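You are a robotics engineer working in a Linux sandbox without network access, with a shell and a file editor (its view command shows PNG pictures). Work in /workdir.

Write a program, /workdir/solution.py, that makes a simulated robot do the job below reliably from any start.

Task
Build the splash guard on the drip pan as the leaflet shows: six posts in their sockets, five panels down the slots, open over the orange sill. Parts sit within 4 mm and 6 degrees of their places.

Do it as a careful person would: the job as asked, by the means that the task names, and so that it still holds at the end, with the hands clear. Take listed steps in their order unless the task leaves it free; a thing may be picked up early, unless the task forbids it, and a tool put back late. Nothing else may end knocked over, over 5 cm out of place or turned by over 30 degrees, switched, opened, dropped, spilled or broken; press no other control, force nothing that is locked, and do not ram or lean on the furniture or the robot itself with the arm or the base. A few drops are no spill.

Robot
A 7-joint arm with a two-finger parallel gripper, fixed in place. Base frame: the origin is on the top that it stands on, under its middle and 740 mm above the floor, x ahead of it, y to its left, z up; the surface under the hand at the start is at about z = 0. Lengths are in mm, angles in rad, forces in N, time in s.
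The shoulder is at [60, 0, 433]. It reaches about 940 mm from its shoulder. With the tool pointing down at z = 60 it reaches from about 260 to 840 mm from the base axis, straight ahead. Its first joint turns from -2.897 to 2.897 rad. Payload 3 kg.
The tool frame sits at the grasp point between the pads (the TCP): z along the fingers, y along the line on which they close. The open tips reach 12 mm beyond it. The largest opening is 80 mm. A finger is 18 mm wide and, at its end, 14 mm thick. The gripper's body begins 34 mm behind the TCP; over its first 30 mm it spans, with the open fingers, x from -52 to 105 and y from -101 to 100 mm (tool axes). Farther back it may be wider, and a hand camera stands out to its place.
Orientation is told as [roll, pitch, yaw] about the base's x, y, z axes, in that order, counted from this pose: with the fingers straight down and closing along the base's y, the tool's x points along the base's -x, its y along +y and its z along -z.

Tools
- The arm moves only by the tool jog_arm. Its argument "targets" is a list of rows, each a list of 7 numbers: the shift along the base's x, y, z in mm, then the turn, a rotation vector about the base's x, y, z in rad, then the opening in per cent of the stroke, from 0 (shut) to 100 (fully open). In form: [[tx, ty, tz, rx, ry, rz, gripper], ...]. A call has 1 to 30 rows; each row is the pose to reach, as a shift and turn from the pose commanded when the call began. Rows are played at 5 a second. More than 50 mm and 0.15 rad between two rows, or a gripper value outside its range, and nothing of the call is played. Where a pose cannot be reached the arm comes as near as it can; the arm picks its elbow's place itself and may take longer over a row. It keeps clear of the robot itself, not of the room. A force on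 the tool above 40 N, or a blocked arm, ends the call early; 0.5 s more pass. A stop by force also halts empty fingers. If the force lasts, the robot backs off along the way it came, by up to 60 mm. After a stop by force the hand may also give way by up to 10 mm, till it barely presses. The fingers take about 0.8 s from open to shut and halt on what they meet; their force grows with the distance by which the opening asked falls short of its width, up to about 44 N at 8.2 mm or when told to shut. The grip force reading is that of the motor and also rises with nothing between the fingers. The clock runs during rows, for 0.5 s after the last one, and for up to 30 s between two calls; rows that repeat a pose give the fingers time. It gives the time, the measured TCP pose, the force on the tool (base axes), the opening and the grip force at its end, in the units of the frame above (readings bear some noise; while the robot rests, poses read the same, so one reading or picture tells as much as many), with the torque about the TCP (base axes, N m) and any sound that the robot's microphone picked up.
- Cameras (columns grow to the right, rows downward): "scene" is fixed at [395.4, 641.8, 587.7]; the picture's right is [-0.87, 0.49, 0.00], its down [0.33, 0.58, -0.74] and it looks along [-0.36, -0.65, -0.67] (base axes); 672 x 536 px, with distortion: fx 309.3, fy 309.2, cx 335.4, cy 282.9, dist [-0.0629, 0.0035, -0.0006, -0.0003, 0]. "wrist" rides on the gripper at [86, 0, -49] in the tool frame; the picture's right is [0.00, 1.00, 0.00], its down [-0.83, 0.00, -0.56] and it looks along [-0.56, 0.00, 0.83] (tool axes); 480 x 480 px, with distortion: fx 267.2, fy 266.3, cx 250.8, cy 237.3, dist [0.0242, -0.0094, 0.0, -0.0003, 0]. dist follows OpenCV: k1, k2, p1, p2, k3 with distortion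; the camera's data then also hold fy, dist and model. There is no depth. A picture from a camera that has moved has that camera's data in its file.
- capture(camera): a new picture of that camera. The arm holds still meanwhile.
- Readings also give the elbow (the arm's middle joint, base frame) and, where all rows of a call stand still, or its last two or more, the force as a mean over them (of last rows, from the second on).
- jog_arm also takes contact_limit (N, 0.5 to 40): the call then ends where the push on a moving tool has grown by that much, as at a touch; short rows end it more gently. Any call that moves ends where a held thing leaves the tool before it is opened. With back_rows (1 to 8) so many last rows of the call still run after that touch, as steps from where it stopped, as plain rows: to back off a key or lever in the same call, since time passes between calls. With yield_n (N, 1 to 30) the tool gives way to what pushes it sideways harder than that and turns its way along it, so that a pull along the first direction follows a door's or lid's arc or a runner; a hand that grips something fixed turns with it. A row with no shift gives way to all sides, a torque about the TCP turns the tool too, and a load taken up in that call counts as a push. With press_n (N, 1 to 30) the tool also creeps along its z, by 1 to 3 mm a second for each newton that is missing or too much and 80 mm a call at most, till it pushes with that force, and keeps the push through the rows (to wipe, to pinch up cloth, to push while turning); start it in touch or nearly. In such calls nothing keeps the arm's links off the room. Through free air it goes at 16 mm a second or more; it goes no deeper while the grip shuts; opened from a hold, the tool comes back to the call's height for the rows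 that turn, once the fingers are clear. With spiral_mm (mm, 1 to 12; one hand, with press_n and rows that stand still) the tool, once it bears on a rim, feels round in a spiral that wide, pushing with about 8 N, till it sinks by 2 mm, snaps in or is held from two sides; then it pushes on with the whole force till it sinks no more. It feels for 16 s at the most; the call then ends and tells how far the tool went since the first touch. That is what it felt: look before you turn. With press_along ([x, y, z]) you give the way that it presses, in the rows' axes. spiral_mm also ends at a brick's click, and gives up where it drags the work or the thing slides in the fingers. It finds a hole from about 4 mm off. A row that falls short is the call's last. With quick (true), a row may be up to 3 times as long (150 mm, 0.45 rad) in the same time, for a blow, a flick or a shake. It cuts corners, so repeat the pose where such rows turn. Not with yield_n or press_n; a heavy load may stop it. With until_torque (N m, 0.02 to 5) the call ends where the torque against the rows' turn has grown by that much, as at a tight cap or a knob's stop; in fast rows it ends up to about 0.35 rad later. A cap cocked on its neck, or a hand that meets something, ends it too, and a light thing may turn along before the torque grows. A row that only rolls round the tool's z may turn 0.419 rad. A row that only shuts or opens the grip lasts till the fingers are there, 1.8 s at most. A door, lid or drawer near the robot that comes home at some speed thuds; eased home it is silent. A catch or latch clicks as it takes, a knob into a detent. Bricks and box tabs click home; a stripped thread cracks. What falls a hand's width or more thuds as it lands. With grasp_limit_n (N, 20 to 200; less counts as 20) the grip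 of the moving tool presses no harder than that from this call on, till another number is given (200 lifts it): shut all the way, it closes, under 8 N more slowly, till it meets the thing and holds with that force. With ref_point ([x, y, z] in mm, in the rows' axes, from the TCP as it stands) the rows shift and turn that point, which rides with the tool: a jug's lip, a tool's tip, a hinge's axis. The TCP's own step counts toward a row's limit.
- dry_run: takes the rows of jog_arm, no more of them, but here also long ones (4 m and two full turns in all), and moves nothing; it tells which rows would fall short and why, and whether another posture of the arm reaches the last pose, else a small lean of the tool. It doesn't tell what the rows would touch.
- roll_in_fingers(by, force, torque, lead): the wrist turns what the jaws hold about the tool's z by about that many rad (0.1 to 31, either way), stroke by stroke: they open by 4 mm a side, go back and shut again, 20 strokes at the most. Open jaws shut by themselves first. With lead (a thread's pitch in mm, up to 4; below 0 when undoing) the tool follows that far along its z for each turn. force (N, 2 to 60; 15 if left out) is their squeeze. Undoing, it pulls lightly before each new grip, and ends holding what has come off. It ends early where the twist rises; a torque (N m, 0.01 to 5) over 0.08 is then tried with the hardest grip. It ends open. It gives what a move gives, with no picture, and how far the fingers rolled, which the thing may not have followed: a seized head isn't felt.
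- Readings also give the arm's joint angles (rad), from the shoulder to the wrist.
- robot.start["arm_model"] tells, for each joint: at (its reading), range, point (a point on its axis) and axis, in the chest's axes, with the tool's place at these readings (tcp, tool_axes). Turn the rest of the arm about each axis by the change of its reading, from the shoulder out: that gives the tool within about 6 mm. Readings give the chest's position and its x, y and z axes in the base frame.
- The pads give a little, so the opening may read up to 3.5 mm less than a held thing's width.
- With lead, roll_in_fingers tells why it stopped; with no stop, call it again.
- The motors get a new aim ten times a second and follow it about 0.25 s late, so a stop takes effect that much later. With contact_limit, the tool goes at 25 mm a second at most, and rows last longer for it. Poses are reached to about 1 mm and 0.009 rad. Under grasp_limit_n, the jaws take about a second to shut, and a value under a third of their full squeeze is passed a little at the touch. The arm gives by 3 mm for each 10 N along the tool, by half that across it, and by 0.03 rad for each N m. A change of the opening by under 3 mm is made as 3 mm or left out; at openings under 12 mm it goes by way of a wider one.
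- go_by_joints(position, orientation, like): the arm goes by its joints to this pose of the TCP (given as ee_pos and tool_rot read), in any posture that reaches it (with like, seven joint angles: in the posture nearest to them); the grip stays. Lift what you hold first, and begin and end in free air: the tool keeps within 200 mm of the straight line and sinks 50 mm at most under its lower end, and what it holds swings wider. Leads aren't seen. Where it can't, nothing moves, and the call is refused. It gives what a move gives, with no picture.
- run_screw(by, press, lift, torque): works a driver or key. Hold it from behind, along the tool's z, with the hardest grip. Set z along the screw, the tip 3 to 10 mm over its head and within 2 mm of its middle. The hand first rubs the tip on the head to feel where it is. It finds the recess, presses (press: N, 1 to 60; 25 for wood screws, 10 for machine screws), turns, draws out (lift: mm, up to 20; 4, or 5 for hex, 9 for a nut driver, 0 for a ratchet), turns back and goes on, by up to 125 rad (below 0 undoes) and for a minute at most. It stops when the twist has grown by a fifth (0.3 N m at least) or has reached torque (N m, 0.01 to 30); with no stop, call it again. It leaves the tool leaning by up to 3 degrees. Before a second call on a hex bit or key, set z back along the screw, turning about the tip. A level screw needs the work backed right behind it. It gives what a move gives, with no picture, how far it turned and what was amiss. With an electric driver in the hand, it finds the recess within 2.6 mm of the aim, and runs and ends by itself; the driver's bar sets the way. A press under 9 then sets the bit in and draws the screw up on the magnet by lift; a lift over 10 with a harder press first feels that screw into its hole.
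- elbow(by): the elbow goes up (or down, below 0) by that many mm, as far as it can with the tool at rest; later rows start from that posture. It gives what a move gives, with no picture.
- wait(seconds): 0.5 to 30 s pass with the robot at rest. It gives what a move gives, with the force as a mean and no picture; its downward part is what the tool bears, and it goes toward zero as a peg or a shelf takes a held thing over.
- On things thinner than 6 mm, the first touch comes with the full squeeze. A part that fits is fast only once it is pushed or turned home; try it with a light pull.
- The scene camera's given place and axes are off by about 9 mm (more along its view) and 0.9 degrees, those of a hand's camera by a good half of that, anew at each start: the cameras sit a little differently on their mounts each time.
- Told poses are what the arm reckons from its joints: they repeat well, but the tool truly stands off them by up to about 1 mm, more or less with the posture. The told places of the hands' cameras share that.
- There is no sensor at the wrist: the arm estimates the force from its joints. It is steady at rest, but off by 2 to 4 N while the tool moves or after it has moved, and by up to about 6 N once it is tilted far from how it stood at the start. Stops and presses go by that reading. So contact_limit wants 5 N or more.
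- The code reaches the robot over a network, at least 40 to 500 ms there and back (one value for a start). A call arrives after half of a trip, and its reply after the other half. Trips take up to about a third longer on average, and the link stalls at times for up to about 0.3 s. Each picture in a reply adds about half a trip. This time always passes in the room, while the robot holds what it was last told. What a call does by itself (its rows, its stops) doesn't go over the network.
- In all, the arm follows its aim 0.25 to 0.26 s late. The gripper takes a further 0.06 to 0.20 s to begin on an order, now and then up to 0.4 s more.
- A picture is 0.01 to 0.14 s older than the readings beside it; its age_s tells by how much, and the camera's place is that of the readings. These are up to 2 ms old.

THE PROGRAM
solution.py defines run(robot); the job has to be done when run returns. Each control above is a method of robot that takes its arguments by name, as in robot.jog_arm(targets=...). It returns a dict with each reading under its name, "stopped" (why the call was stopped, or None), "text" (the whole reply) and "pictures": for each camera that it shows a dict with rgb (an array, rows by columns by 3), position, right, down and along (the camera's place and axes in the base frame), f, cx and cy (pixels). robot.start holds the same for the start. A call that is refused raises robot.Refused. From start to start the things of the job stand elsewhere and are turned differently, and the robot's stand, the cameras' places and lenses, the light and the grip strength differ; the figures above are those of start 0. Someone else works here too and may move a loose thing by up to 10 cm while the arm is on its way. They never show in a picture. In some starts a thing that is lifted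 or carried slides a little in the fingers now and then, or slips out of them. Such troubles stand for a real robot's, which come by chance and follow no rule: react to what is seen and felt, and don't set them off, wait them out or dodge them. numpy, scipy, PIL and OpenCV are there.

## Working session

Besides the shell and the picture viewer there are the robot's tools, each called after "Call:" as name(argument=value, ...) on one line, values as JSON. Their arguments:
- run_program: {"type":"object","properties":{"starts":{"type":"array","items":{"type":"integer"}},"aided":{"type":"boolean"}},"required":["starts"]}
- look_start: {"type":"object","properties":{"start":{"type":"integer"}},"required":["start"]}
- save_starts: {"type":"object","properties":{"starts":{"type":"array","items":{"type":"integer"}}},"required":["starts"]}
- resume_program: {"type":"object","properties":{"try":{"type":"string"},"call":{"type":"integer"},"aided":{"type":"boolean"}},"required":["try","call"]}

Start 0 reads:
time: 0.0
ee_pos: [336.5, -328.3, 324.4]
tool_rot: [0.001, 0.0, -0.002]
wrist_force: [0.0, 0.0, 0.0]
ft_torque: [0.0, 0.0, 0.0]
gripper_width: 80.0
grip_force: 0.1
joint angles: [-0.859, -0.19, -0.012, 2.59, -0.002, 0.744, -0.869]
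elbow: [73.0, -16.9, 759.0]
chest position: [0.1, 0.2, 433.0]
chest axes: [[1.0, 0.0, 0.0], [0.0, 1.0, 0.0], [0.0, 0.0, 1.0]]
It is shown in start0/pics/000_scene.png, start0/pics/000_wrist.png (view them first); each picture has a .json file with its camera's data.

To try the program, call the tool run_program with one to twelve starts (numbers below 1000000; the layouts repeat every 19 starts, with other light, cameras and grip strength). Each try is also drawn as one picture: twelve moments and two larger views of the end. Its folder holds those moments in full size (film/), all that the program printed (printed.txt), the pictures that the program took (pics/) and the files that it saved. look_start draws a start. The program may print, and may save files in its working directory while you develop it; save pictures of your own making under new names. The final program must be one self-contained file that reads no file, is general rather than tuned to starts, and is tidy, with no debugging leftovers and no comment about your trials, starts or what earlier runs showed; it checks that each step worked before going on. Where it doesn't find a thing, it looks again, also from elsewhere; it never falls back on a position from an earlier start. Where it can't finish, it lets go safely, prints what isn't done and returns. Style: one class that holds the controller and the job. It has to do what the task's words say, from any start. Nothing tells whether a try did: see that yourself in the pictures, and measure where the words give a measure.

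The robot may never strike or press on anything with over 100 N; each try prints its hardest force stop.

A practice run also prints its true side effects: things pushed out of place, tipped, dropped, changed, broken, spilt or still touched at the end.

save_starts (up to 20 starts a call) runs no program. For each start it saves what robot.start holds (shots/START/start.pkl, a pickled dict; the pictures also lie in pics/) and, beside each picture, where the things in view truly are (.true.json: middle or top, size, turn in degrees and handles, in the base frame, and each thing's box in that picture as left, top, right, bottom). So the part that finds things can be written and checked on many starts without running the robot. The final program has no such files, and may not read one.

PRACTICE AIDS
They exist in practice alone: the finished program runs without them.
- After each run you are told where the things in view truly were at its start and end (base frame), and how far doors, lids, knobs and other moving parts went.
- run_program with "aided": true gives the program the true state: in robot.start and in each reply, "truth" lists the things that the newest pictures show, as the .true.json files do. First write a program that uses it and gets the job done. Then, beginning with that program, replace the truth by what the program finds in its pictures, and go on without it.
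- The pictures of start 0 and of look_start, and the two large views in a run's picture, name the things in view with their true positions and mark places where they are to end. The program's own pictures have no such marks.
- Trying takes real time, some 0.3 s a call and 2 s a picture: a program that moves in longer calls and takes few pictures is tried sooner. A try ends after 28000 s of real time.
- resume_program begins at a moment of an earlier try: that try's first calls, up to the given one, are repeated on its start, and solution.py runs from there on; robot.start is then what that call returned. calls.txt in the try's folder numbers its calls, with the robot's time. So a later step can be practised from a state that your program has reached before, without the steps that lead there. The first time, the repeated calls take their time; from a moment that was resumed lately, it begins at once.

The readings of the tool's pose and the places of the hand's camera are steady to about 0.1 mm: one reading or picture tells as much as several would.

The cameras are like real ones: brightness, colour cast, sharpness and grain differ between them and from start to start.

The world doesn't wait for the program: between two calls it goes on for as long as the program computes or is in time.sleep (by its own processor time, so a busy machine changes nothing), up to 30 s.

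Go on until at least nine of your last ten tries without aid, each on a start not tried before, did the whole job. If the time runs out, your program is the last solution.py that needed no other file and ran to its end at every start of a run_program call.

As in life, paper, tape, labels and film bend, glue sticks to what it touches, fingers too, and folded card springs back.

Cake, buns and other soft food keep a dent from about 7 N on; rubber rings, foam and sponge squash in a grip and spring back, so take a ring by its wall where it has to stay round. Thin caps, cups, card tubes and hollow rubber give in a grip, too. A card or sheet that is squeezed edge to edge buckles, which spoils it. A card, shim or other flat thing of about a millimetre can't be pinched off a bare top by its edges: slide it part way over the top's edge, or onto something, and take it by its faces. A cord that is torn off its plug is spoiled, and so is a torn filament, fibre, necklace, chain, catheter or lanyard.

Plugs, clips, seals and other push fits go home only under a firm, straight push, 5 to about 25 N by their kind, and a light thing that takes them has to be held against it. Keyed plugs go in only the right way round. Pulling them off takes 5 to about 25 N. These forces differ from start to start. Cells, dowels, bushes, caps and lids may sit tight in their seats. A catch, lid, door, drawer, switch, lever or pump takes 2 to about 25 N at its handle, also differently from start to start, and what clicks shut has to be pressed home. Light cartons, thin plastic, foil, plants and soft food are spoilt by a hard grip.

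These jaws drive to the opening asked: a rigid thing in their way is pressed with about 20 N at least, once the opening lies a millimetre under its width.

```bash
cd /workdir; ls -laR . | head -50; cat start0/pics/*.json; nproc; free -g; python3 -c "import cv2, scipy, numpy; print(cv2.__version__, scipy.__version__, numpy.__version__)"
```

```text
.:
total 16
drwxr-xr-x  4 agent agent 4096 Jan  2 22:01 .
drwxr-xr-x 22 root  root  4096 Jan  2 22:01 ..
drwxr-xr-x  2 agent agent 4096 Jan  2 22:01 pics
drwxr-xr-x  3 agent agent 4096 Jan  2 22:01 start0

./pics:
total 8
drwxr-xr-x 2 agent agent 4096 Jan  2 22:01 .
drwxr-xr-x 4 agent agent 4096 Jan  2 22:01 ..

./start0:
total 12
drwxr-xr-x 3 agent agent 4096 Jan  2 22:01 .
drwxr-xr-x 4 agent agent 4096 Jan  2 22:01 ..
drwxr-xr-x 2 agent agent 4096 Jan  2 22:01 pics

./start0/pics:
total 872
drwxr-xr-x 2 agent agent   4096 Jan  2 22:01 .
drwxr-xr-x 3 agent agent   4096 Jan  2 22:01 ..
-rw-r--r-- 1 agent agent    274 Jan  1  1970 000_scene.json
-rw-r--r-- 1 agent agent 572580 Jan  1  1970 000_scene.png
-rw-r--r-- 1 agent agent    268 Jan  1  1970 000_wrist.json
-rw-r--r-- 1 agent agent 299647 Jan  1  1970 000_wrist.png
{"position": [395.4, 641.8, 587.7], "right": [-0.8713, 0.4907, 0.0], "down": [0.3293, 0.5847, -0.7414], "along": [-0.3638, -0.646, -0.6711], "f": 309.3, "cx": 335.4, "cy": 282.9, "fy": 309.2, "dist": [-0.0629, 0.0035, -0.0006, -0.0003, 0], "model": "radial", "age_s": 0.086}{"position": [250.3, -327.6, 373.2], "right": [0.0013, 1.0, 0.0016], "down": [0.8274, -0.002, 0.5616], "along": [0.5616, 0.0005, -0.8274], "f": 267.2, "cx": 250.8, "cy": 237.3, "fy": 266.3, "dist": [0.0242, -0.0094, 0.0, -0.0003, 0], "model": "radial", "age_s": 0.049}2
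               total        used        free      shared  buff/cache   available
Mem:               3           0           3           0           0           3
Swap:              0           0           0
4.12.0 1.16.1 2.3.5
```

View /workdir/start0/pics/000_scene.png

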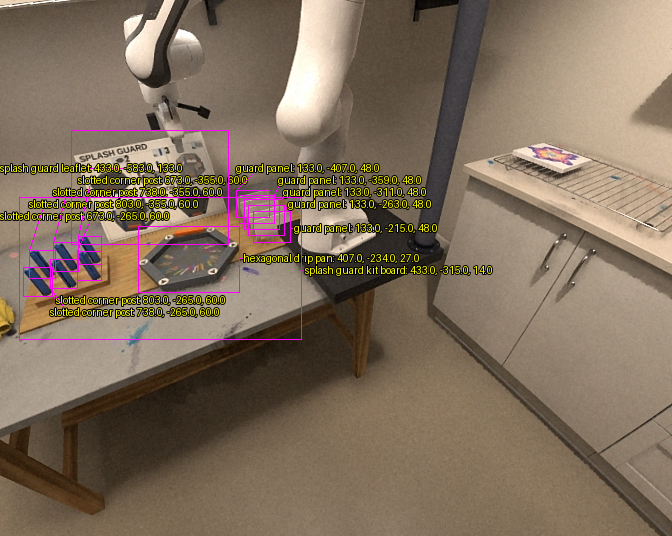

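View /workdir/start0/pics/000_wrist.png

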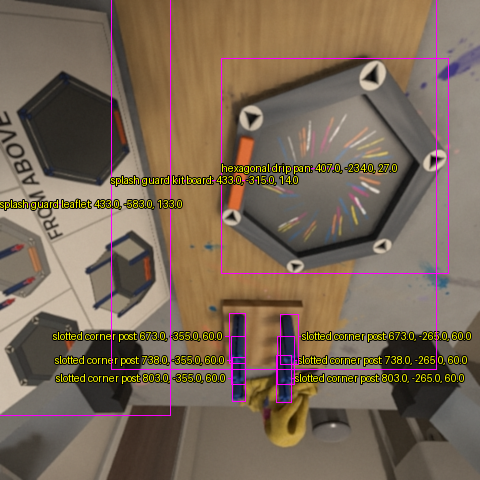

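Call:
save_starts(starts=[0,1,2,3,4,5,6,7,8,9,10,11,12,13,14,15,16,17,18])

```text
shots/0: start.pkl, pics/000_scene.true.json, pics/000_wrist.true.json
shots/1: start.pkl, pics/000_scene.true.json, pics/000_wrist.true.json
shots/2: start.pkl, pics/000_scene.true.json, pics/000_wrist.true.json
shots/3: start.pkl, pics/000_scene.true.json, pics/000_wrist.true.json
shots/4: start.pkl, pics/000_scene.true.json, pics/000_wrist.true.json
shots/5: start.pkl, pics/000_scene.true.json, pics/000_wrist.true.json
shots/6: start.pkl, pics/000_scene.true.json, pics/000_wrist.true.json
shots/7: start.pkl, pics/000_scene.true.json, pics/000_wrist.true.json
shots/8: start.pkl, pics/000_scene.true.json, pics/000_wrist.true.json
shots/9: start.pkl, pics/000_scene.true.json, pics/000_wrist.true.json
shots/10: start.pkl, pics/000_scene.true.json, pics/000_wrist.true.json
shots/11: start.pkl, pics/000_scene.true.json, pics/000_wrist.true.json
shots/12: start.pkl, pics/000_scene.true.json, pics/000_wrist.true.json
shots/13: start.pkl, pics/000_scene.true.json, pics/000_wrist.true.json
shots/14: start.pkl, pics/000_scene.true.json, pics/000_wrist.true.json
shots/15: start.pkl, pics/000_scene.true.json, pics/000_wrist.true.json
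shots/16: start.pkl, pics/000_scene.true.json, pics/000_wrist.true.json
shots/17: start.pkl, pics/000_scene.true.json, pics/000_wrist.true.json
shots/18: start.pkl, pics/000_scene.true.json, pics/000_wrist.true.json
```

```bash
cd /workdir; cat shots/0/pics/000_scene.true.json; echo; python3 -c "
import pickle,pprint
d=pickle.load(open('shots/0/start.pkl','rb'))
for k,v in d.items():
    if k=='pictures':
        for c,p in v.items():
            print(c,{a:(b if a!='rgb' else b.shape) for a,b in p.items()})
    else: print(k,v)
"; ls shots/0/pics
```

```text
{"time_s": 0.0, "things": [{"name": "hexagonal drip pan", "centre": [407.0, -234.0, 27.0], "size": [302.0, 264.0, 38.0], "yaw": -12.0, "tilt": 0, "foot_top_z": [8.0, 46.0], "box": [138, 226, 239, 292]}, {"name": "slotted corner post", "centre": [803.0, -265.0, 60.0], "size": [24.0, 24.0, 102.0], "yaw": 180.0, "tilt": 0, "foot_top_z": [9.0, 111.0], "box": [23, 267, 52, 296]}, {"name": "slotted corner post", "centre": [738.0, -265.0, 60.0], "size": [24.0, 24.0, 102.0], "yaw": -155.0, "tilt": 0, "foot_top_z": [9.0, 111.0], "box": [50, 259, 77, 288]}, {"name": "slotted corner post", "centre": [673.0, -265.0, 60.0], "size": [24.0, 24.0, 102.0], "yaw": -130.0, "tilt": 0, "foot_top_z": [9.0, 111.0], "box": [77, 251, 101, 280]}, {"name": "slotted corner post", "centre": [803.0, -355.0, 60.0], "size": [24.0, 24.0, 102.0], "yaw": -105.0, "tilt": 0, "foot_top_z": [9.0, 111.0], "box": [29, 250, 55, 278]}, {"name": "slotted corner post", "centre": [738.0, -355.0, 60.0], "size": [24.0, 24.0, 102.0], "yaw": -80.0, "tilt": 0, "foot_top_z": [9.0, 111.0], "box": [53, 242, 78, 271]}, {"name": "slotted corner post", "centre": [673.0, -355.0, 60.0], "size": [24.0, 24.0, 102.0], "yaw": -55.0, "tilt": 0, "foot_top_z": [9.0, 111.0], "box":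 [78, 236, 101, 264]}, {"name": "guard panel", "centre": [133.0, -215.0, 48.0], "size": [125.0, 3.0, 80.0], "yaw": 180.0, "tilt": 0, "foot_top_z": [8.0, 88.0], "box": [253, 211, 290, 242]}, {"name": "guard panel", "centre": [133.0, -263.0, 48.0], "size": [125.0, 3.0, 80.0], "yaw": 180.0, "tilt": 0, "foot_top_z": [8.0, 88.0], "box": [248, 205, 284, 235]}, {"name": "guard panel", "centre": [133.0, -311.0, 48.0], "size": [125.0, 3.0, 80.0], "yaw": 180.0, "tilt": 0, "foot_top_z": [8.0, 88.0], "box": [244, 199, 279, 229]}, {"name": "guard panel", "centre": [133.0, -359.0, 48.0], "size": [125.0, 3.0, 80.0], "yaw": 180.0, "tilt": 0, "foot_top_z": [8.0, 88.0], "box": [239, 195, 274, 223]}, {"name": "guard panel", "centre": [133.0, -407.0, 48.0], "size": [125.0, 3.0, 80.0], "yaw": 180.0, "tilt": 0, "foot_top_z": [8.0, 88.0], "box": [236, 190, 269, 217]}, {"name": "splash guard kit board", "centre": [433.0, -315.0, 14.0], "size": [880.0, 320.0, 28.0], "yaw": 180.0, "tilt": 0, "foot_top_z": [0.0, 28.0], "box": [19, 197, 301, 339]}, {"name": "splash guard leaflet", "centre": [433.0, -583.0, 133.0], "size": [420.0, 193.0, 265.0], "yaw": 180.0, "tilt": 0, "foot_top_z": [0.0, 265.0], "box": [71, 130, 228, 244]}]}
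stopped None
text time: 0.0
ee_pos: [336.5, -328.3, 324.4]
tool_rot: [0.001, 0.0, -0.002]
wrist_force: [0.0, 0.0, 0.0]
ft_torque: [0.0, 0.0, 0.0]
gripper_width: 80.0
grip_force: 0.1
joint angles: [-0.859, -0.19, -0.012, 2.59, -0.002, 0.744, -0.869]
elbow: [73.0, -16.9, 759.0]
chest position: [0.1, 0.2, 433.0]
chest axes: [[1.0, 0.0, 0.0], [0.0, 1.0, 0.0], [0.0, 0.0, 1.0]]
time 0.0
ee_pos [336.5, -328.3, 324.4]
tool_rot [0.001, 0.0, -0.002]
wrist_force [0.0, 0.0, 0.0]
ft_torque [0.0, 0.0, 0.0]
gripper_width 80.0
grip_force 0.1
joint angles [-0.859, -0.19, -0.012, 2.59, -0.002, 0.744, -0.869]
elbow [73.0, -16.9, 759.0]
chest position [0.1, 0.2, 433.0]
chest axes [[1.0, 0.0, 0.0], [0.0, 1.0, 0.0], [0.0, 0.0, 1.0]]
scene {'position': array([395.4, 641.8, 587.7]), 'right': array([-0.8713,  0.4907,  0.    ]), 'down': array([ 0.3293,  0.5847, -0.7414]), 'along': array([-0.3638, -0.646 , -0.6711]), 'f': 309.3, 'cx': 335.4, 'cy': 282.9, 'fy': 309.2, 'dist': array([-0.0629,  0.0035, -0.0006, -0.0003,  0.    ]), 'model': 'radial', 'age_s': 0.086, 'rgb': (536, 672, 3)}
wrist {'position': array([ 250.3, -327.6,  373.2]), 'right': array([0.0013, 1.    , 0.0016]), 'down': array([ 0.8274, -0.002 ,  0.5616]), 'along': array([ 5.616e-01,  5.000e-04, -8.274e-01]), 'f': 267.2, 'cx': 250.8, 'cy': 237.3, 'fy': 266.3, 'dist': array([ 0.0242, -0.0094,  0.    , -0.0003,  0.    ]), 'model': 'radial', 'age_s': 0.049, 'rgb': (480, 480, 3)}
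arm_model {'at': [-0.85923, -0.19007, -0.01187, 2.58972, -0.00157, 0.74403, -0.86848], 'range': [[-2.86234, 2.86234], [-1.72788, 1.72788], [-2.86234, 2.86234], [0.10472, 3.03687], [-2.86234, 2.86234], [-0.57596, 3.12414], [-3.64774, 2.07694]], 'point': [[60.0, 0.0, 0.0], [60.0, 0.0, 0.0], [21.0, 45.2, 310.3], [73.2, -16.8, 325.9], [279.9, -261.4, 98.6], [279.9, -261.4, 98.6], [336.6, -328.4, -8.6]], 'axis': [[0.0, 0.0, 1.0], [0.7574, 0.653, 0.0], [-0.1233, 0.143, 0.982], [0.7649, 0.6441, 0.0022], [0.4365, -0.5157, -0.7372], [0.7641, 0.6451, 0.0011], [-0.0006, 0.0025, -1.0]], 'slides': [False, False, False, False, False, False, False], 'tcp': [336.5, -328.2, -108.6], 'tool_axes': [[-1.0, 0.0012, 0.0006], [0.0012, 1.0, 0.0025], [-0.0006, 0.0025, -1.0]]}
000_scene.json
000_scene.png
000_scene.true.json
000_wrist.json
000_wrist.png
000_wrist.true.json
```

```bash
cd /workdir; python3 -c "
import pickle,json,numpy as np
from PIL import Image
for s in range(19):
    d=pickle.load(open(f'shots/{s}/start.pkl','rb'))
    T={}
    for c in ['scene','wrist']:
        for t in json.load(open(f'shots/{s}/pics/000_{c}.true.json'))['things']:
            T[(t['name'],tuple(t['centre']))]=t
    print('==',s,d['ee_pos'],d['tool_rot'],d['joint angles'],d['pictures']['scene']['position'], d['chest position'])
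    for t in T.values():
        print('  ',t['name'][-12:],t['centre'],t['size'],t['yaw'],t['tilt'])
" > truth.txt; head -100 truth.txt; grep -E '==|pan |board|leaflet' truth.txt
python3 -c "
import pickle,numpy as np
from PIL import Image
for c in ['scene','wrist']:
  for g in range(0,19,6):
    ims=[pickle.load(open(f'shots/{s}/start.pkl','rb'))['pictures'][c]['rgb'] for s in range(g,min(g+6,19))]
    while len(ims)<6: ims.append(ims[0]*0)
    Image.fromarray(np.vstack([np.hstack(ims[:3]),np.hstack(ims[3:])])).save(f'pics/m_{c}_{g}.png')
"
```

```text
== 0 [336.5, -328.3, 324.4] [0.001, 0.0, -0.002] [-0.859, -0.19, -0.012, 2.59, -0.002, 0.744, -0.869] [395.4 641.8 587.7] [0.1, 0.2, 433.0]
   nal drip pan [407.0, -234.0, 27.0] [302.0, 264.0, 38.0] -12.0 0
    corner post [803.0, -265.0, 60.0] [24.0, 24.0, 102.0] 180.0 0
    corner post [738.0, -265.0, 60.0] [24.0, 24.0, 102.0] -155.0 0
    corner post [673.0, -265.0, 60.0] [24.0, 24.0, 102.0] -130.0 0
    corner post [803.0, -355.0, 60.0] [24.0, 24.0, 102.0] -105.0 0
    corner post [738.0, -355.0, 60.0] [24.0, 24.0, 102.0] -80.0 0
    corner post [673.0, -355.0, 60.0] [24.0, 24.0, 102.0] -55.0 0
   guard panel [133.0, -215.0, 48.0] [125.0, 3.0, 80.0] 180.0 0
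   guard panel [133.0, -263.0, 48.0] [125.0, 3.0, 80.0] 180.0 0
   guard panel [133.0, -311.0, 48.0] [125.0, 3.0, 80.0] 180.0 0
   guard panel [133.0, -359.0, 48.0] [125.0, 3.0, 80.0] 180.0 0
   guard panel [133.0, -407.0, 48.0] [125.0, 3.0, 80.0] 180.0 0
   rd kit board [433.0, -315.0, 14.0] [880.0, 320.0, 28.0] 180.0 0
   uard leaflet [433.0, -583.0, 133.0] [420.0, 193.0, 265.0] 180.0 0
== 1 [479.4, -76.7, 268.2] [0.0, 0.0, 0.002] [0.714, -0.105, -0.915, 2.635, -0.154, 0.576, -0.07] [400.1 487.7 593.1] [0.2, 0.1, 433.0]
   nal drip pan [335.0, -214.0, 27.0] [302.0, 264.0, 38.0] -20.0 0
    corner post [703.0, -265.0, 60.0] [24.0, 24.0, 102.0] 180.0 0
    corner post [638.0, -265.0, 60.0] [24.0, 24.0, 102.0] -155.0 0
    corner post [573.0, -265.0, 60.0] [24.0, 24.0, 102.0] -130.0 0
    corner post [703.0, -355.0, 60.0] [24.0, 24.0, 102.0] -105.0 0
    corner post [638.0, -355.0, 60.0] [24.0, 24.0, 102.0] -80.0 0
    corner post [573.0, -355.0, 60.0] [24.0, 24.0, 102.0] -55.0 0
   guard panel [33.0, -215.0, 48.0] [125.0, 3.0, 80.0] 180.0 0
   guard panel [33.0, -263.0, 48.0] [125.0, 3.0, 80.0] 180.0 0
   guard panel [33.0, -311.0, 48.0] [125.0, 3.0, 80.0] 180.0 0
   guard panel [33.0, -359.0, 48.0] [125.0, 3.0, 80.0] 180.0 0
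   guard panel [33.0, -407.0, 48.0] [125.0, 3.0, 80.0] 180.0 0
   rd kit board [333.0, -315.0, 14.0] [880.0, 320.0, 28.0] 180.0 0
== 2 [313.9, -292.7, 285.1] [0.0, 0.002, 0.0] [-0.841, -0.22, -0.016, 2.751, -0.009, 0.611, -0.85] [398.2 490.7 587.7] [0.0, 0.1, 433.1]
   nal drip pan [361.0, -56.0, 27.0] [302.0, 264.0, 38.0] -59.0 0
    corner post [614.0, 239.0, 60.0] [24.0, 24.0, 102.0] -135.0 0
    corner post [568.0, 193.0, 60.0] [24.0, 24.0, 102.0] -110.0 0
    corner post [522.0, 147.0, 60.0] [24.0, 24.0, 102.0] -85.0 0
    corner post [677.0, 175.0, 60.0] [24.0, 24.0, 102.0] -60.0 0
    corner post [631.0, 129.0, 60.0] [24.0, 24.0, 102.0] -35.0 0
    corner post [585.0, 83.0, 60.0] [24.0, 24.0, 102.0] -10.0 0
   guard panel [105.0, -199.0, 48.0] [125.0, 3.0, 80.0] -135.0 0
   guard panel [139.0, -233.0, 48.0] [125.0, 3.0, 80.0] -135.0 0
   guard panel [172.0, -267.0, 48.0] [125.0, 3.0, 80.0] -135.0 0
   guard panel [206.0, -301.0, 48.0] [125.0, 3.0, 80.0] -135.0 0
   guard panel [240.0, -335.0, 48.0] [125.0, 3.0, 80.0] -135.0 0
   uard leaflet [577.0, -247.0, 133.0] [420.0, 193.0, 265.0] -135.0 0
   rd kit board [387.0, -58.0, 14.0] [880.0, 320.0, 28.0] -135.0 0
== 3 [409.2, -226.2, 283.9] [0.0, 0.0, 0.0] [-0.565, -0.134, -0.01, 2.662, -0.002, 0.614, -0.572] [397.2 492.4 746.4] [-0.1, 0.1, 433.0]
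   nal drip pan [450.0, -283.0, 27.0] [302.0, 264.0, 38.0] -111.0 0
    corner post [803.0, -265.0, 60.0] [24.0, 24.0, 102.0] 180.0 0
    corner post [738.0, -265.0, 60.0] [24.0, 24.0, 102.0] -155.0 0
    corner post [673.0, -265.0, 60.0] [24.0, 24.0, 102.0] -130.0 0
    corner post [803.0, -355.0, 60.0] [24.0, 24.0, 102.0] -105.0 0
    corner post [738.0, -355.0, 60.0] [24.0, 24.0, 102.0] -80.0 0
    corner post [673.0, -355.0, 60.0] [24.0, 24.0, 102.0] -55.0 0
   guard panel [133.0, -215.0, 48.0] [125.0, 3.0, 80.0] 180.0 0
   guard panel [133.0, -263.0, 48.0] [125.0, 3.0, 80.0] 180.0 0
   guard panel [133.0, -311.0, 48.0] [125.0, 3.0, 80.0] 180.0 0
   guard panel [133.0, -359.0, 48.0] [125.0, 3.0, 80.0] 180.0 0
   guard panel [133.0, -407.0, 48.0] [125.0, 3.0, 80.0] 180.0 0
   rd kit board [433.0, -315.0, 14.0] [880.0, 320.0, 28.0] 180.0 0
   uard leaflet [433.0, -583.0, 133.0] [420.0, 193.0, 265.0] 180.0 0
== 4 [469.1, -7.2, 346.3] [0.002, 0.002, 0.0] [-0.019, -0.295, 0.002, 2.63, 0.003, 0.808, -0.021] [397.4 640.5 748.2] [-0.1, 0.0, 433.0]
   nal drip pan [405.0, -215.0, 27.0] [302.0, 264.0, 38.0] -7.0 0
    corner post [803.0, -265.0, 60.0] [24.0, 24.0, 102.0] 180.0 0
    corner post [738.0, -265.0, 60.0] [24.0, 24.0, 102.0] -155.0 0
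    corner post [673.0, -265.0, 60.0] [24.0, 24.0, 102.0] -130.0 0
    corner post [803.0, -355.0, 60.0] [24.0, 24.0, 102.0] -105.0 0
    corner post [738.0, -355.0, 60.0] [24.0, 24.0, 102.0] -80.0 0
    corner post [673.0, -355.0, 60.0] [24.0, 24.0, 102.0] -55.0 0
   guard panel [133.0, -215.0, 48.0] [125.0, 3.0, 80.0] 180.0 0
   guard panel [133.0, -263.0, 48.0] [125.0, 3.0, 80.0] 180.0 0
   guard panel [133.0, -311.0, 48.0] [125.0, 3.0, 80.0] 180.0 0
   guard panel [133.0, -359.0, 48.0] [125.0, 3.0, 80.0] 180.0 0
   guard panel [133.0, -407.0, 48.0] [125.0, 3.0, 80.0] 180.0 0
== 5 [470.5, -118.5, 337.3] [0.0, 0.0, -0.002] [0.134, -0.243, -0.421, 2.583, -0.138, 0.785, -0.176] [400.9 488.8 590.4] [0.2, -0.0, 433.0]
   nal drip pan [335.0, -185.0, 27.0] [302.0, 264.0, 38.0] 97.0 0
    corner post [703.0, -265.0, 60.0] [24.0, 24.0, 102.0] 180.0 0
    corner post [638.0, -265.0, 60.0] [24.0, 24.0, 102.0] -155.0 0
    corner post [573.0, -265.0, 60.0] [24.0, 24.0, 102.0] -130.0 0
    corner post [703.0, -355.0, 60.0] [24.0, 24.0, 102.0] -105.0 0
    corner post [638.0, -355.0, 60.0] [24.0, 24.0, 102.0] -80.0 0
    corner post [573.0, -355.0, 60.0] [24.0, 24.0, 102.0] -55.0 0
   guard panel [33.0, -215.0, 48.0] [125.0, 3.0, 80.0] 180.0 0
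   guard panel [33.0, -263.0, 48.0] [125.0, 3.0, 80.0] 180.0 0
   guard panel [33.0, -311.0, 48.0] [125.0, 3.0, 80.0] 180.0 0
   guard panel [33.0, -359.0, 48.0] [125.0, 3.0, 80.0] 180.0 0
   guard panel [33.0, -407.0, 48.0] [125.0, 3.0, 80.0] 180.0 0
   rd kit board [333.0, -315.0, 14.0] [880.0, 320.0, 28.0] 180.0 0
== 6 [513.2, 223.3, 276.5] [0.0, 0.0, 0.0] [0.454, 0.113, 0.003, 2.372, 0.0, 0.656, 0.459] [225.3 491.5 588.3] [-0.0, 0.0, 433.0]
   nal drip pan [444.0, 59.0, 27.0] [302.0, 264.0, 38.0] 46.0 0
    corner post [720.0, 345.0, 60.0] [24.0, 24.0, 102.0] -135.0 0
    corner post [674.0, 299.0, 60.0] [24.0, 24.0, 102.0] -110.0 0
    corner post [628.0, 253.0, 60.0] [24.0, 24.0, 102.0] -85.0 0
    corner post [783.0, 281.0, 60.0] [24.0, 24.0, 102.0] -60.0 0
    corner post [738.0, 235.0, 60.0] [24.0, 24.0, 102.0] -35.0 0
    corner post [692.0, 189.0, 60.0] [24.0, 24.0, 102.0] -10.0 0
   guard panel [211.0, -93.0, 48.0] [125.0, 3.0, 80.0] -135.0 0
   guard panel [245.0, -127.0, 48.0] [125.0, 3.0, 80.0] -135.0 0
   guard panel [279.0, -161.0, 48.0] [125.0, 3.0, 80.0] -135.0 0
   guard panel [312.0, -195.0, 48.0] [125.0, 3.0, 80.0] -135.0 0
   guard panel [346.0, -229.0, 48.0] [125.0, 3.0, 80.0] -135.0 0
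   rd kit board [494.0, 48.0, 14.0] [880.0, 320.0, 28.0] -135.0 0
== 0 [336.5, -328.3, 324.4] [0.001, 0.0, -0.002] [-0.859, -0.19, -0.012, 2.59, -0.002, 0.744, -0.869] [395.4 641.8 587.7] [0.1, 0.2, 433.0]
   nal drip pan [407.0, -234.0, 27.0] [302.0, 264.0, 38.0] -12.0 0
   rd kit board [433.0, -315.0, 14.0] [880.0, 320.0, 28.0] 180.0 0
   uard leaflet [433.0, -583.0, 133.0] [420.0, 193.0, 265.0] 180.0 0
== 1 [479.4, -76.7, 268.2] [0.0, 0.0, 0.002] [0.714, -0.105, -0.915, 2.635, -0.154, 0.576, -0.07] [400.1 487.7 593.1] [0.2, 0.1, 433.0]
   nal drip pan [335.0, -214.0, 27.0] [302.0, 264.0, 38.0] -20.0 0
   rd kit board [333.0, -315.0, 14.0] [880.0, 320.0, 28.0] 180.0 0
== 2 [313.9, -292.7, 285.1] [0.0, 0.002, 0.0] [-0.841, -0.22, -0.016, 2.751, -0.009, 0.611, -0.85] [398.2 490.7 587.7] [0.0, 0.1, 433.1]
   nal drip pan [361.0, -56.0, 27.0] [302.0, 264.0, 38.0] -59.0 0
   uard leaflet [577.0, -247.0, 133.0] [420.0, 193.0, 265.0] -135.0 0
   rd kit board [387.0, -58.0, 14.0] [880.0, 320.0, 28.0] -135.0 0
== 3 [409.2, -226.2, 283.9] [0.0, 0.0, 0.0] [-0.565, -0.134, -0.01, 2.662, -0.002, 0.614, -0.572] [397.2 492.4 746.4] [-0.1, 0.1, 433.0]
   nal drip pan [450.0, -283.0, 27.0] [302.0, 264.0, 38.0] -111.0 0
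   rd kit board [433.0, -315.0, 14.0] [880.0, 320.0, 28.0] 180.0 0
   uard leaflet [433.0, -583.0, 133.0] [420.0, 193.0, 265.0] 180.0 0
== 4 [469.1, -7.2, 346.3] [0.002, 0.002, 0.0] [-0.019, -0.295, 0.002, 2.63, 0.003, 0.808, -0.021] [397.4 640.5 748.2] [-0.1, 0.0, 433.0]
   nal drip pan [405.0, -215.0, 27.0] [302.0, 264.0, 38.0] -7.0 0
== 5 [470.5, -118.5, 337.3] [0.0, 0.0, -0.002] [0.134, -0.243, -0.421, 2.583, -0.138, 0.785, -0.176] [400.9 488.8 590.4] [0.2, -0.0, 433.0]
   nal drip pan [335.0, -185.0, 27.0] [302.0, 264.0, 38.0] 97.0 0
   rd kit board [333.0, -315.0, 14.0] [880.0, 320.0, 28.0] 180.0 0
== 6 [513.2, 223.3, 276.5] [0.0, 0.0, 0.0] [0.454, 0.113, 0.003, 2.372, 0.0, 0.656, 0.459] [225.3 491.5 588.3] [-0.0, 0.0, 433.0]
   nal drip pan [444.0, 59.0, 27.0] [302.0, 264.0, 38.0] 46.0 0
   rd kit board [494.0, 48.0, 14.0] [880.0, 320.0, 28.0] -135.0 0
   uard leaflet [683.0, -141.0, 133.0] [420.0, 193.0, 265.0] -135.0 0
== 7 [453.2, -94.2, 295.7] [0.0, 0.0, 0.0] [0.396, -0.246, -0.661, 2.686, -0.246, 0.665, -0.056] [394.6 641.  748.8] [-0.1, -0.1, 433.2]
   nal drip pan [401.0, -185.0, 27.0] [302.0, 264.0, 38.0] -2.0 0
   rd kit board [433.0, -315.0, 14.0] [880.0, 320.0, 28.0] 180.0 0
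== 8 [417.6, -183.2, 309.0] [0.0, 0.0, 0.0] [-0.457, -0.237, -0.016, 2.69, -0.005, 0.689, -0.468] [404.4 494.6 745.5] [0.0, -0.1, 433.1]
   nal drip pan [476.0, 152.0, 27.0] [302.0, 264.0, 38.0] -64.0 0
   uard leaflet [718.0, -106.0, 133.0] [420.0, 193.0, 265.0] -135.0 0
   rd kit board [529.0, 83.0, 14.0] [880.0, 320.0, 28.0] -135.0 0
== 9 [247.5, 420.7, 347.8] [0.002, 0.0, 0.0] [1.105, -0.145, 0.045, 2.47, 0.009, 0.815, 1.145] [396.  493.8 745.9] [-0.3, -0.1, 433.0]
   nal drip pan [484.0, 162.0, 27.0] [302.0, 264.0, 38.0] -154.0 0
== 10 [558.9, 36.0, 252.4] [0.0, 0.0, 0.002] [0.066, 0.154, 0.005, 2.398, -0.002, 0.59, 0.073] [219.4 490.7 587.6] [-0.0, -0.1, 433.2]
   nal drip pan [355.0, -239.0, 27.0] [302.0, 264.0, 38.0] -95.0 0
   rd kit board [383.0, -315.0, 14.0] [880.0, 320.0, 28.0] 180.0 0
== 11 [437.3, -210.9, 257.0] [-0.002, 0.0, 0.005] [-0.504, -0.023, -0.005, 2.623, -0.003, 0.539, -0.511] [400.6 491.  747.3] [-0.1, -0.0, 433.1]
   nal drip pan [529.0, 83.0, 27.0] [302.0, 264.0, 38.0] -135.0 0
   uard leaflet [718.0, -106.0, 133.0] [420.0, 193.0, 265.0] -135.0 0
   rd kit board [529.0, 83.0, 14.0] [880.0, 320.0, 28.0] -135.0 0
== 12 [475.9, -94.0, 295.9] [0.0, 0.0, 0.0] [0.419, -0.169, -0.658, 2.62, -0.168, 0.663, -0.099] [400.8 490.6 747.6] [-0.1, 0.1, 432.9]
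   nal drip pan [494.0, 64.0, 27.0] [302.0, 264.0, 38.0] 33.0 0
   uard leaflet [718.0, -106.0, 133.0] [420.0, 193.0, 265.0] -135.0 0
   rd kit board [529.0, 83.0, 14.0] [880.0, 320.0, 28.0] -135.0 0
== 13 [414.7, 331.9, 289.2] [0.0, 0.0, -0.002] [0.752, 0.038, 0.0, 2.433, 0.0, 0.67, 0.754] [222.5 640.8 587.7] [-0.0, -0.1, 433.0]
   nal drip pan [497.0, 153.0, 27.0] [302.0, 264.0, 38.0] 52.0 0
   rd kit board [529.0, 83.0, 14.0] [880.0, 320.0, 28.0] -135.0 0
== 14 [440.0, -203.3, 265.5] [0.001, 0.0, 0.0] [-0.492, -0.047, 0.002, 2.623, 0.002, 0.567, -0.494] [398.6 491.3 747. ] [0.1, -0.0, 433.0]
   nal drip pan [384.0, 73.0, 27.0] [302.0, 264.0, 38.0] -54.0 0
   uard leaflet [647.0, -177.0, 133.0] [420.0, 193.0, 265.0] -135.0 0
   rd kit board [458.0, 13.0, 14.0] [880.0, 320.0, 28.0] -135.0 0
== 15 [426.0, -231.7, 269.0] [0.0, -0.001, 0.0] [-0.541, -0.051, -0.024, 2.615, -0.002, 0.578, -0.564] [398.6 641.5 746.9] [0.0, 0.0, 433.0]
   nal drip pan [487.0, 165.0, 27.0] [302.0, 264.0, 38.0] 123.0 0
   uard leaflet [718.0, -106.0, 133.0] [420.0, 193.0, 265.0] -135.0 0
   rd kit board [529.0, 83.0, 14.0] [880.0, 320.0, 28.0] -135.0 0
== 16 [424.7, -205.4, 275.1] [0.001, 0.0, 0.0] [-0.515, -0.105, 0.002, 2.658, 0.0, 0.588, -0.513] [404.7 643.2 746.6] [-0.1, -0.2, 432.9]
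   nal drip pan [433.0, -197.0, 27.0] [302.0, 264.0, 38.0] 87.0 0
   rd kit board [433.0, -315.0, 14.0] [880.0, 320.0, 28.0] 180.0 0
   uard leaflet [433.0, -583.0, 133.0] [420.0, 193.0, 265.0] 180.0 0
== 17 [497.6, 256.2, 306.4] [0.0, 0.0, 0.0] [0.515, 0.058, 0.016, 2.349, -0.002, 0.735, 0.531] [223.2 493.1 586. ] [-0.0, -0.1, 433.0]
   nal drip pan [479.0, 174.0, 27.0] [302.0, 264.0, 38.0] -67.0 0
   rd kit board [529.0, 83.0, 14.0] [880.0, 320.0, 28.0] -135.0 0
== 18 [388.0, -328.1, 270.7] [0.002, 0.002, 0.0] [-0.759, 0.024, -0.026, 2.513, 0.002, 0.606, -0.785] [397.6 490.  588.7] [-0.0, -0.2, 433.0]
   nal drip pan [451.0, -285.0, 27.0] [302.0, 264.0, 38.0] 110.0 0
   rd kit board [418.0, -313.0, 14.0] [880.0, 320.0, 28.0] -180.0 0
   uard leaflet [433.0, -583.0, 133.0] [420.0, 193.0, 265.0] 180.0 0
```

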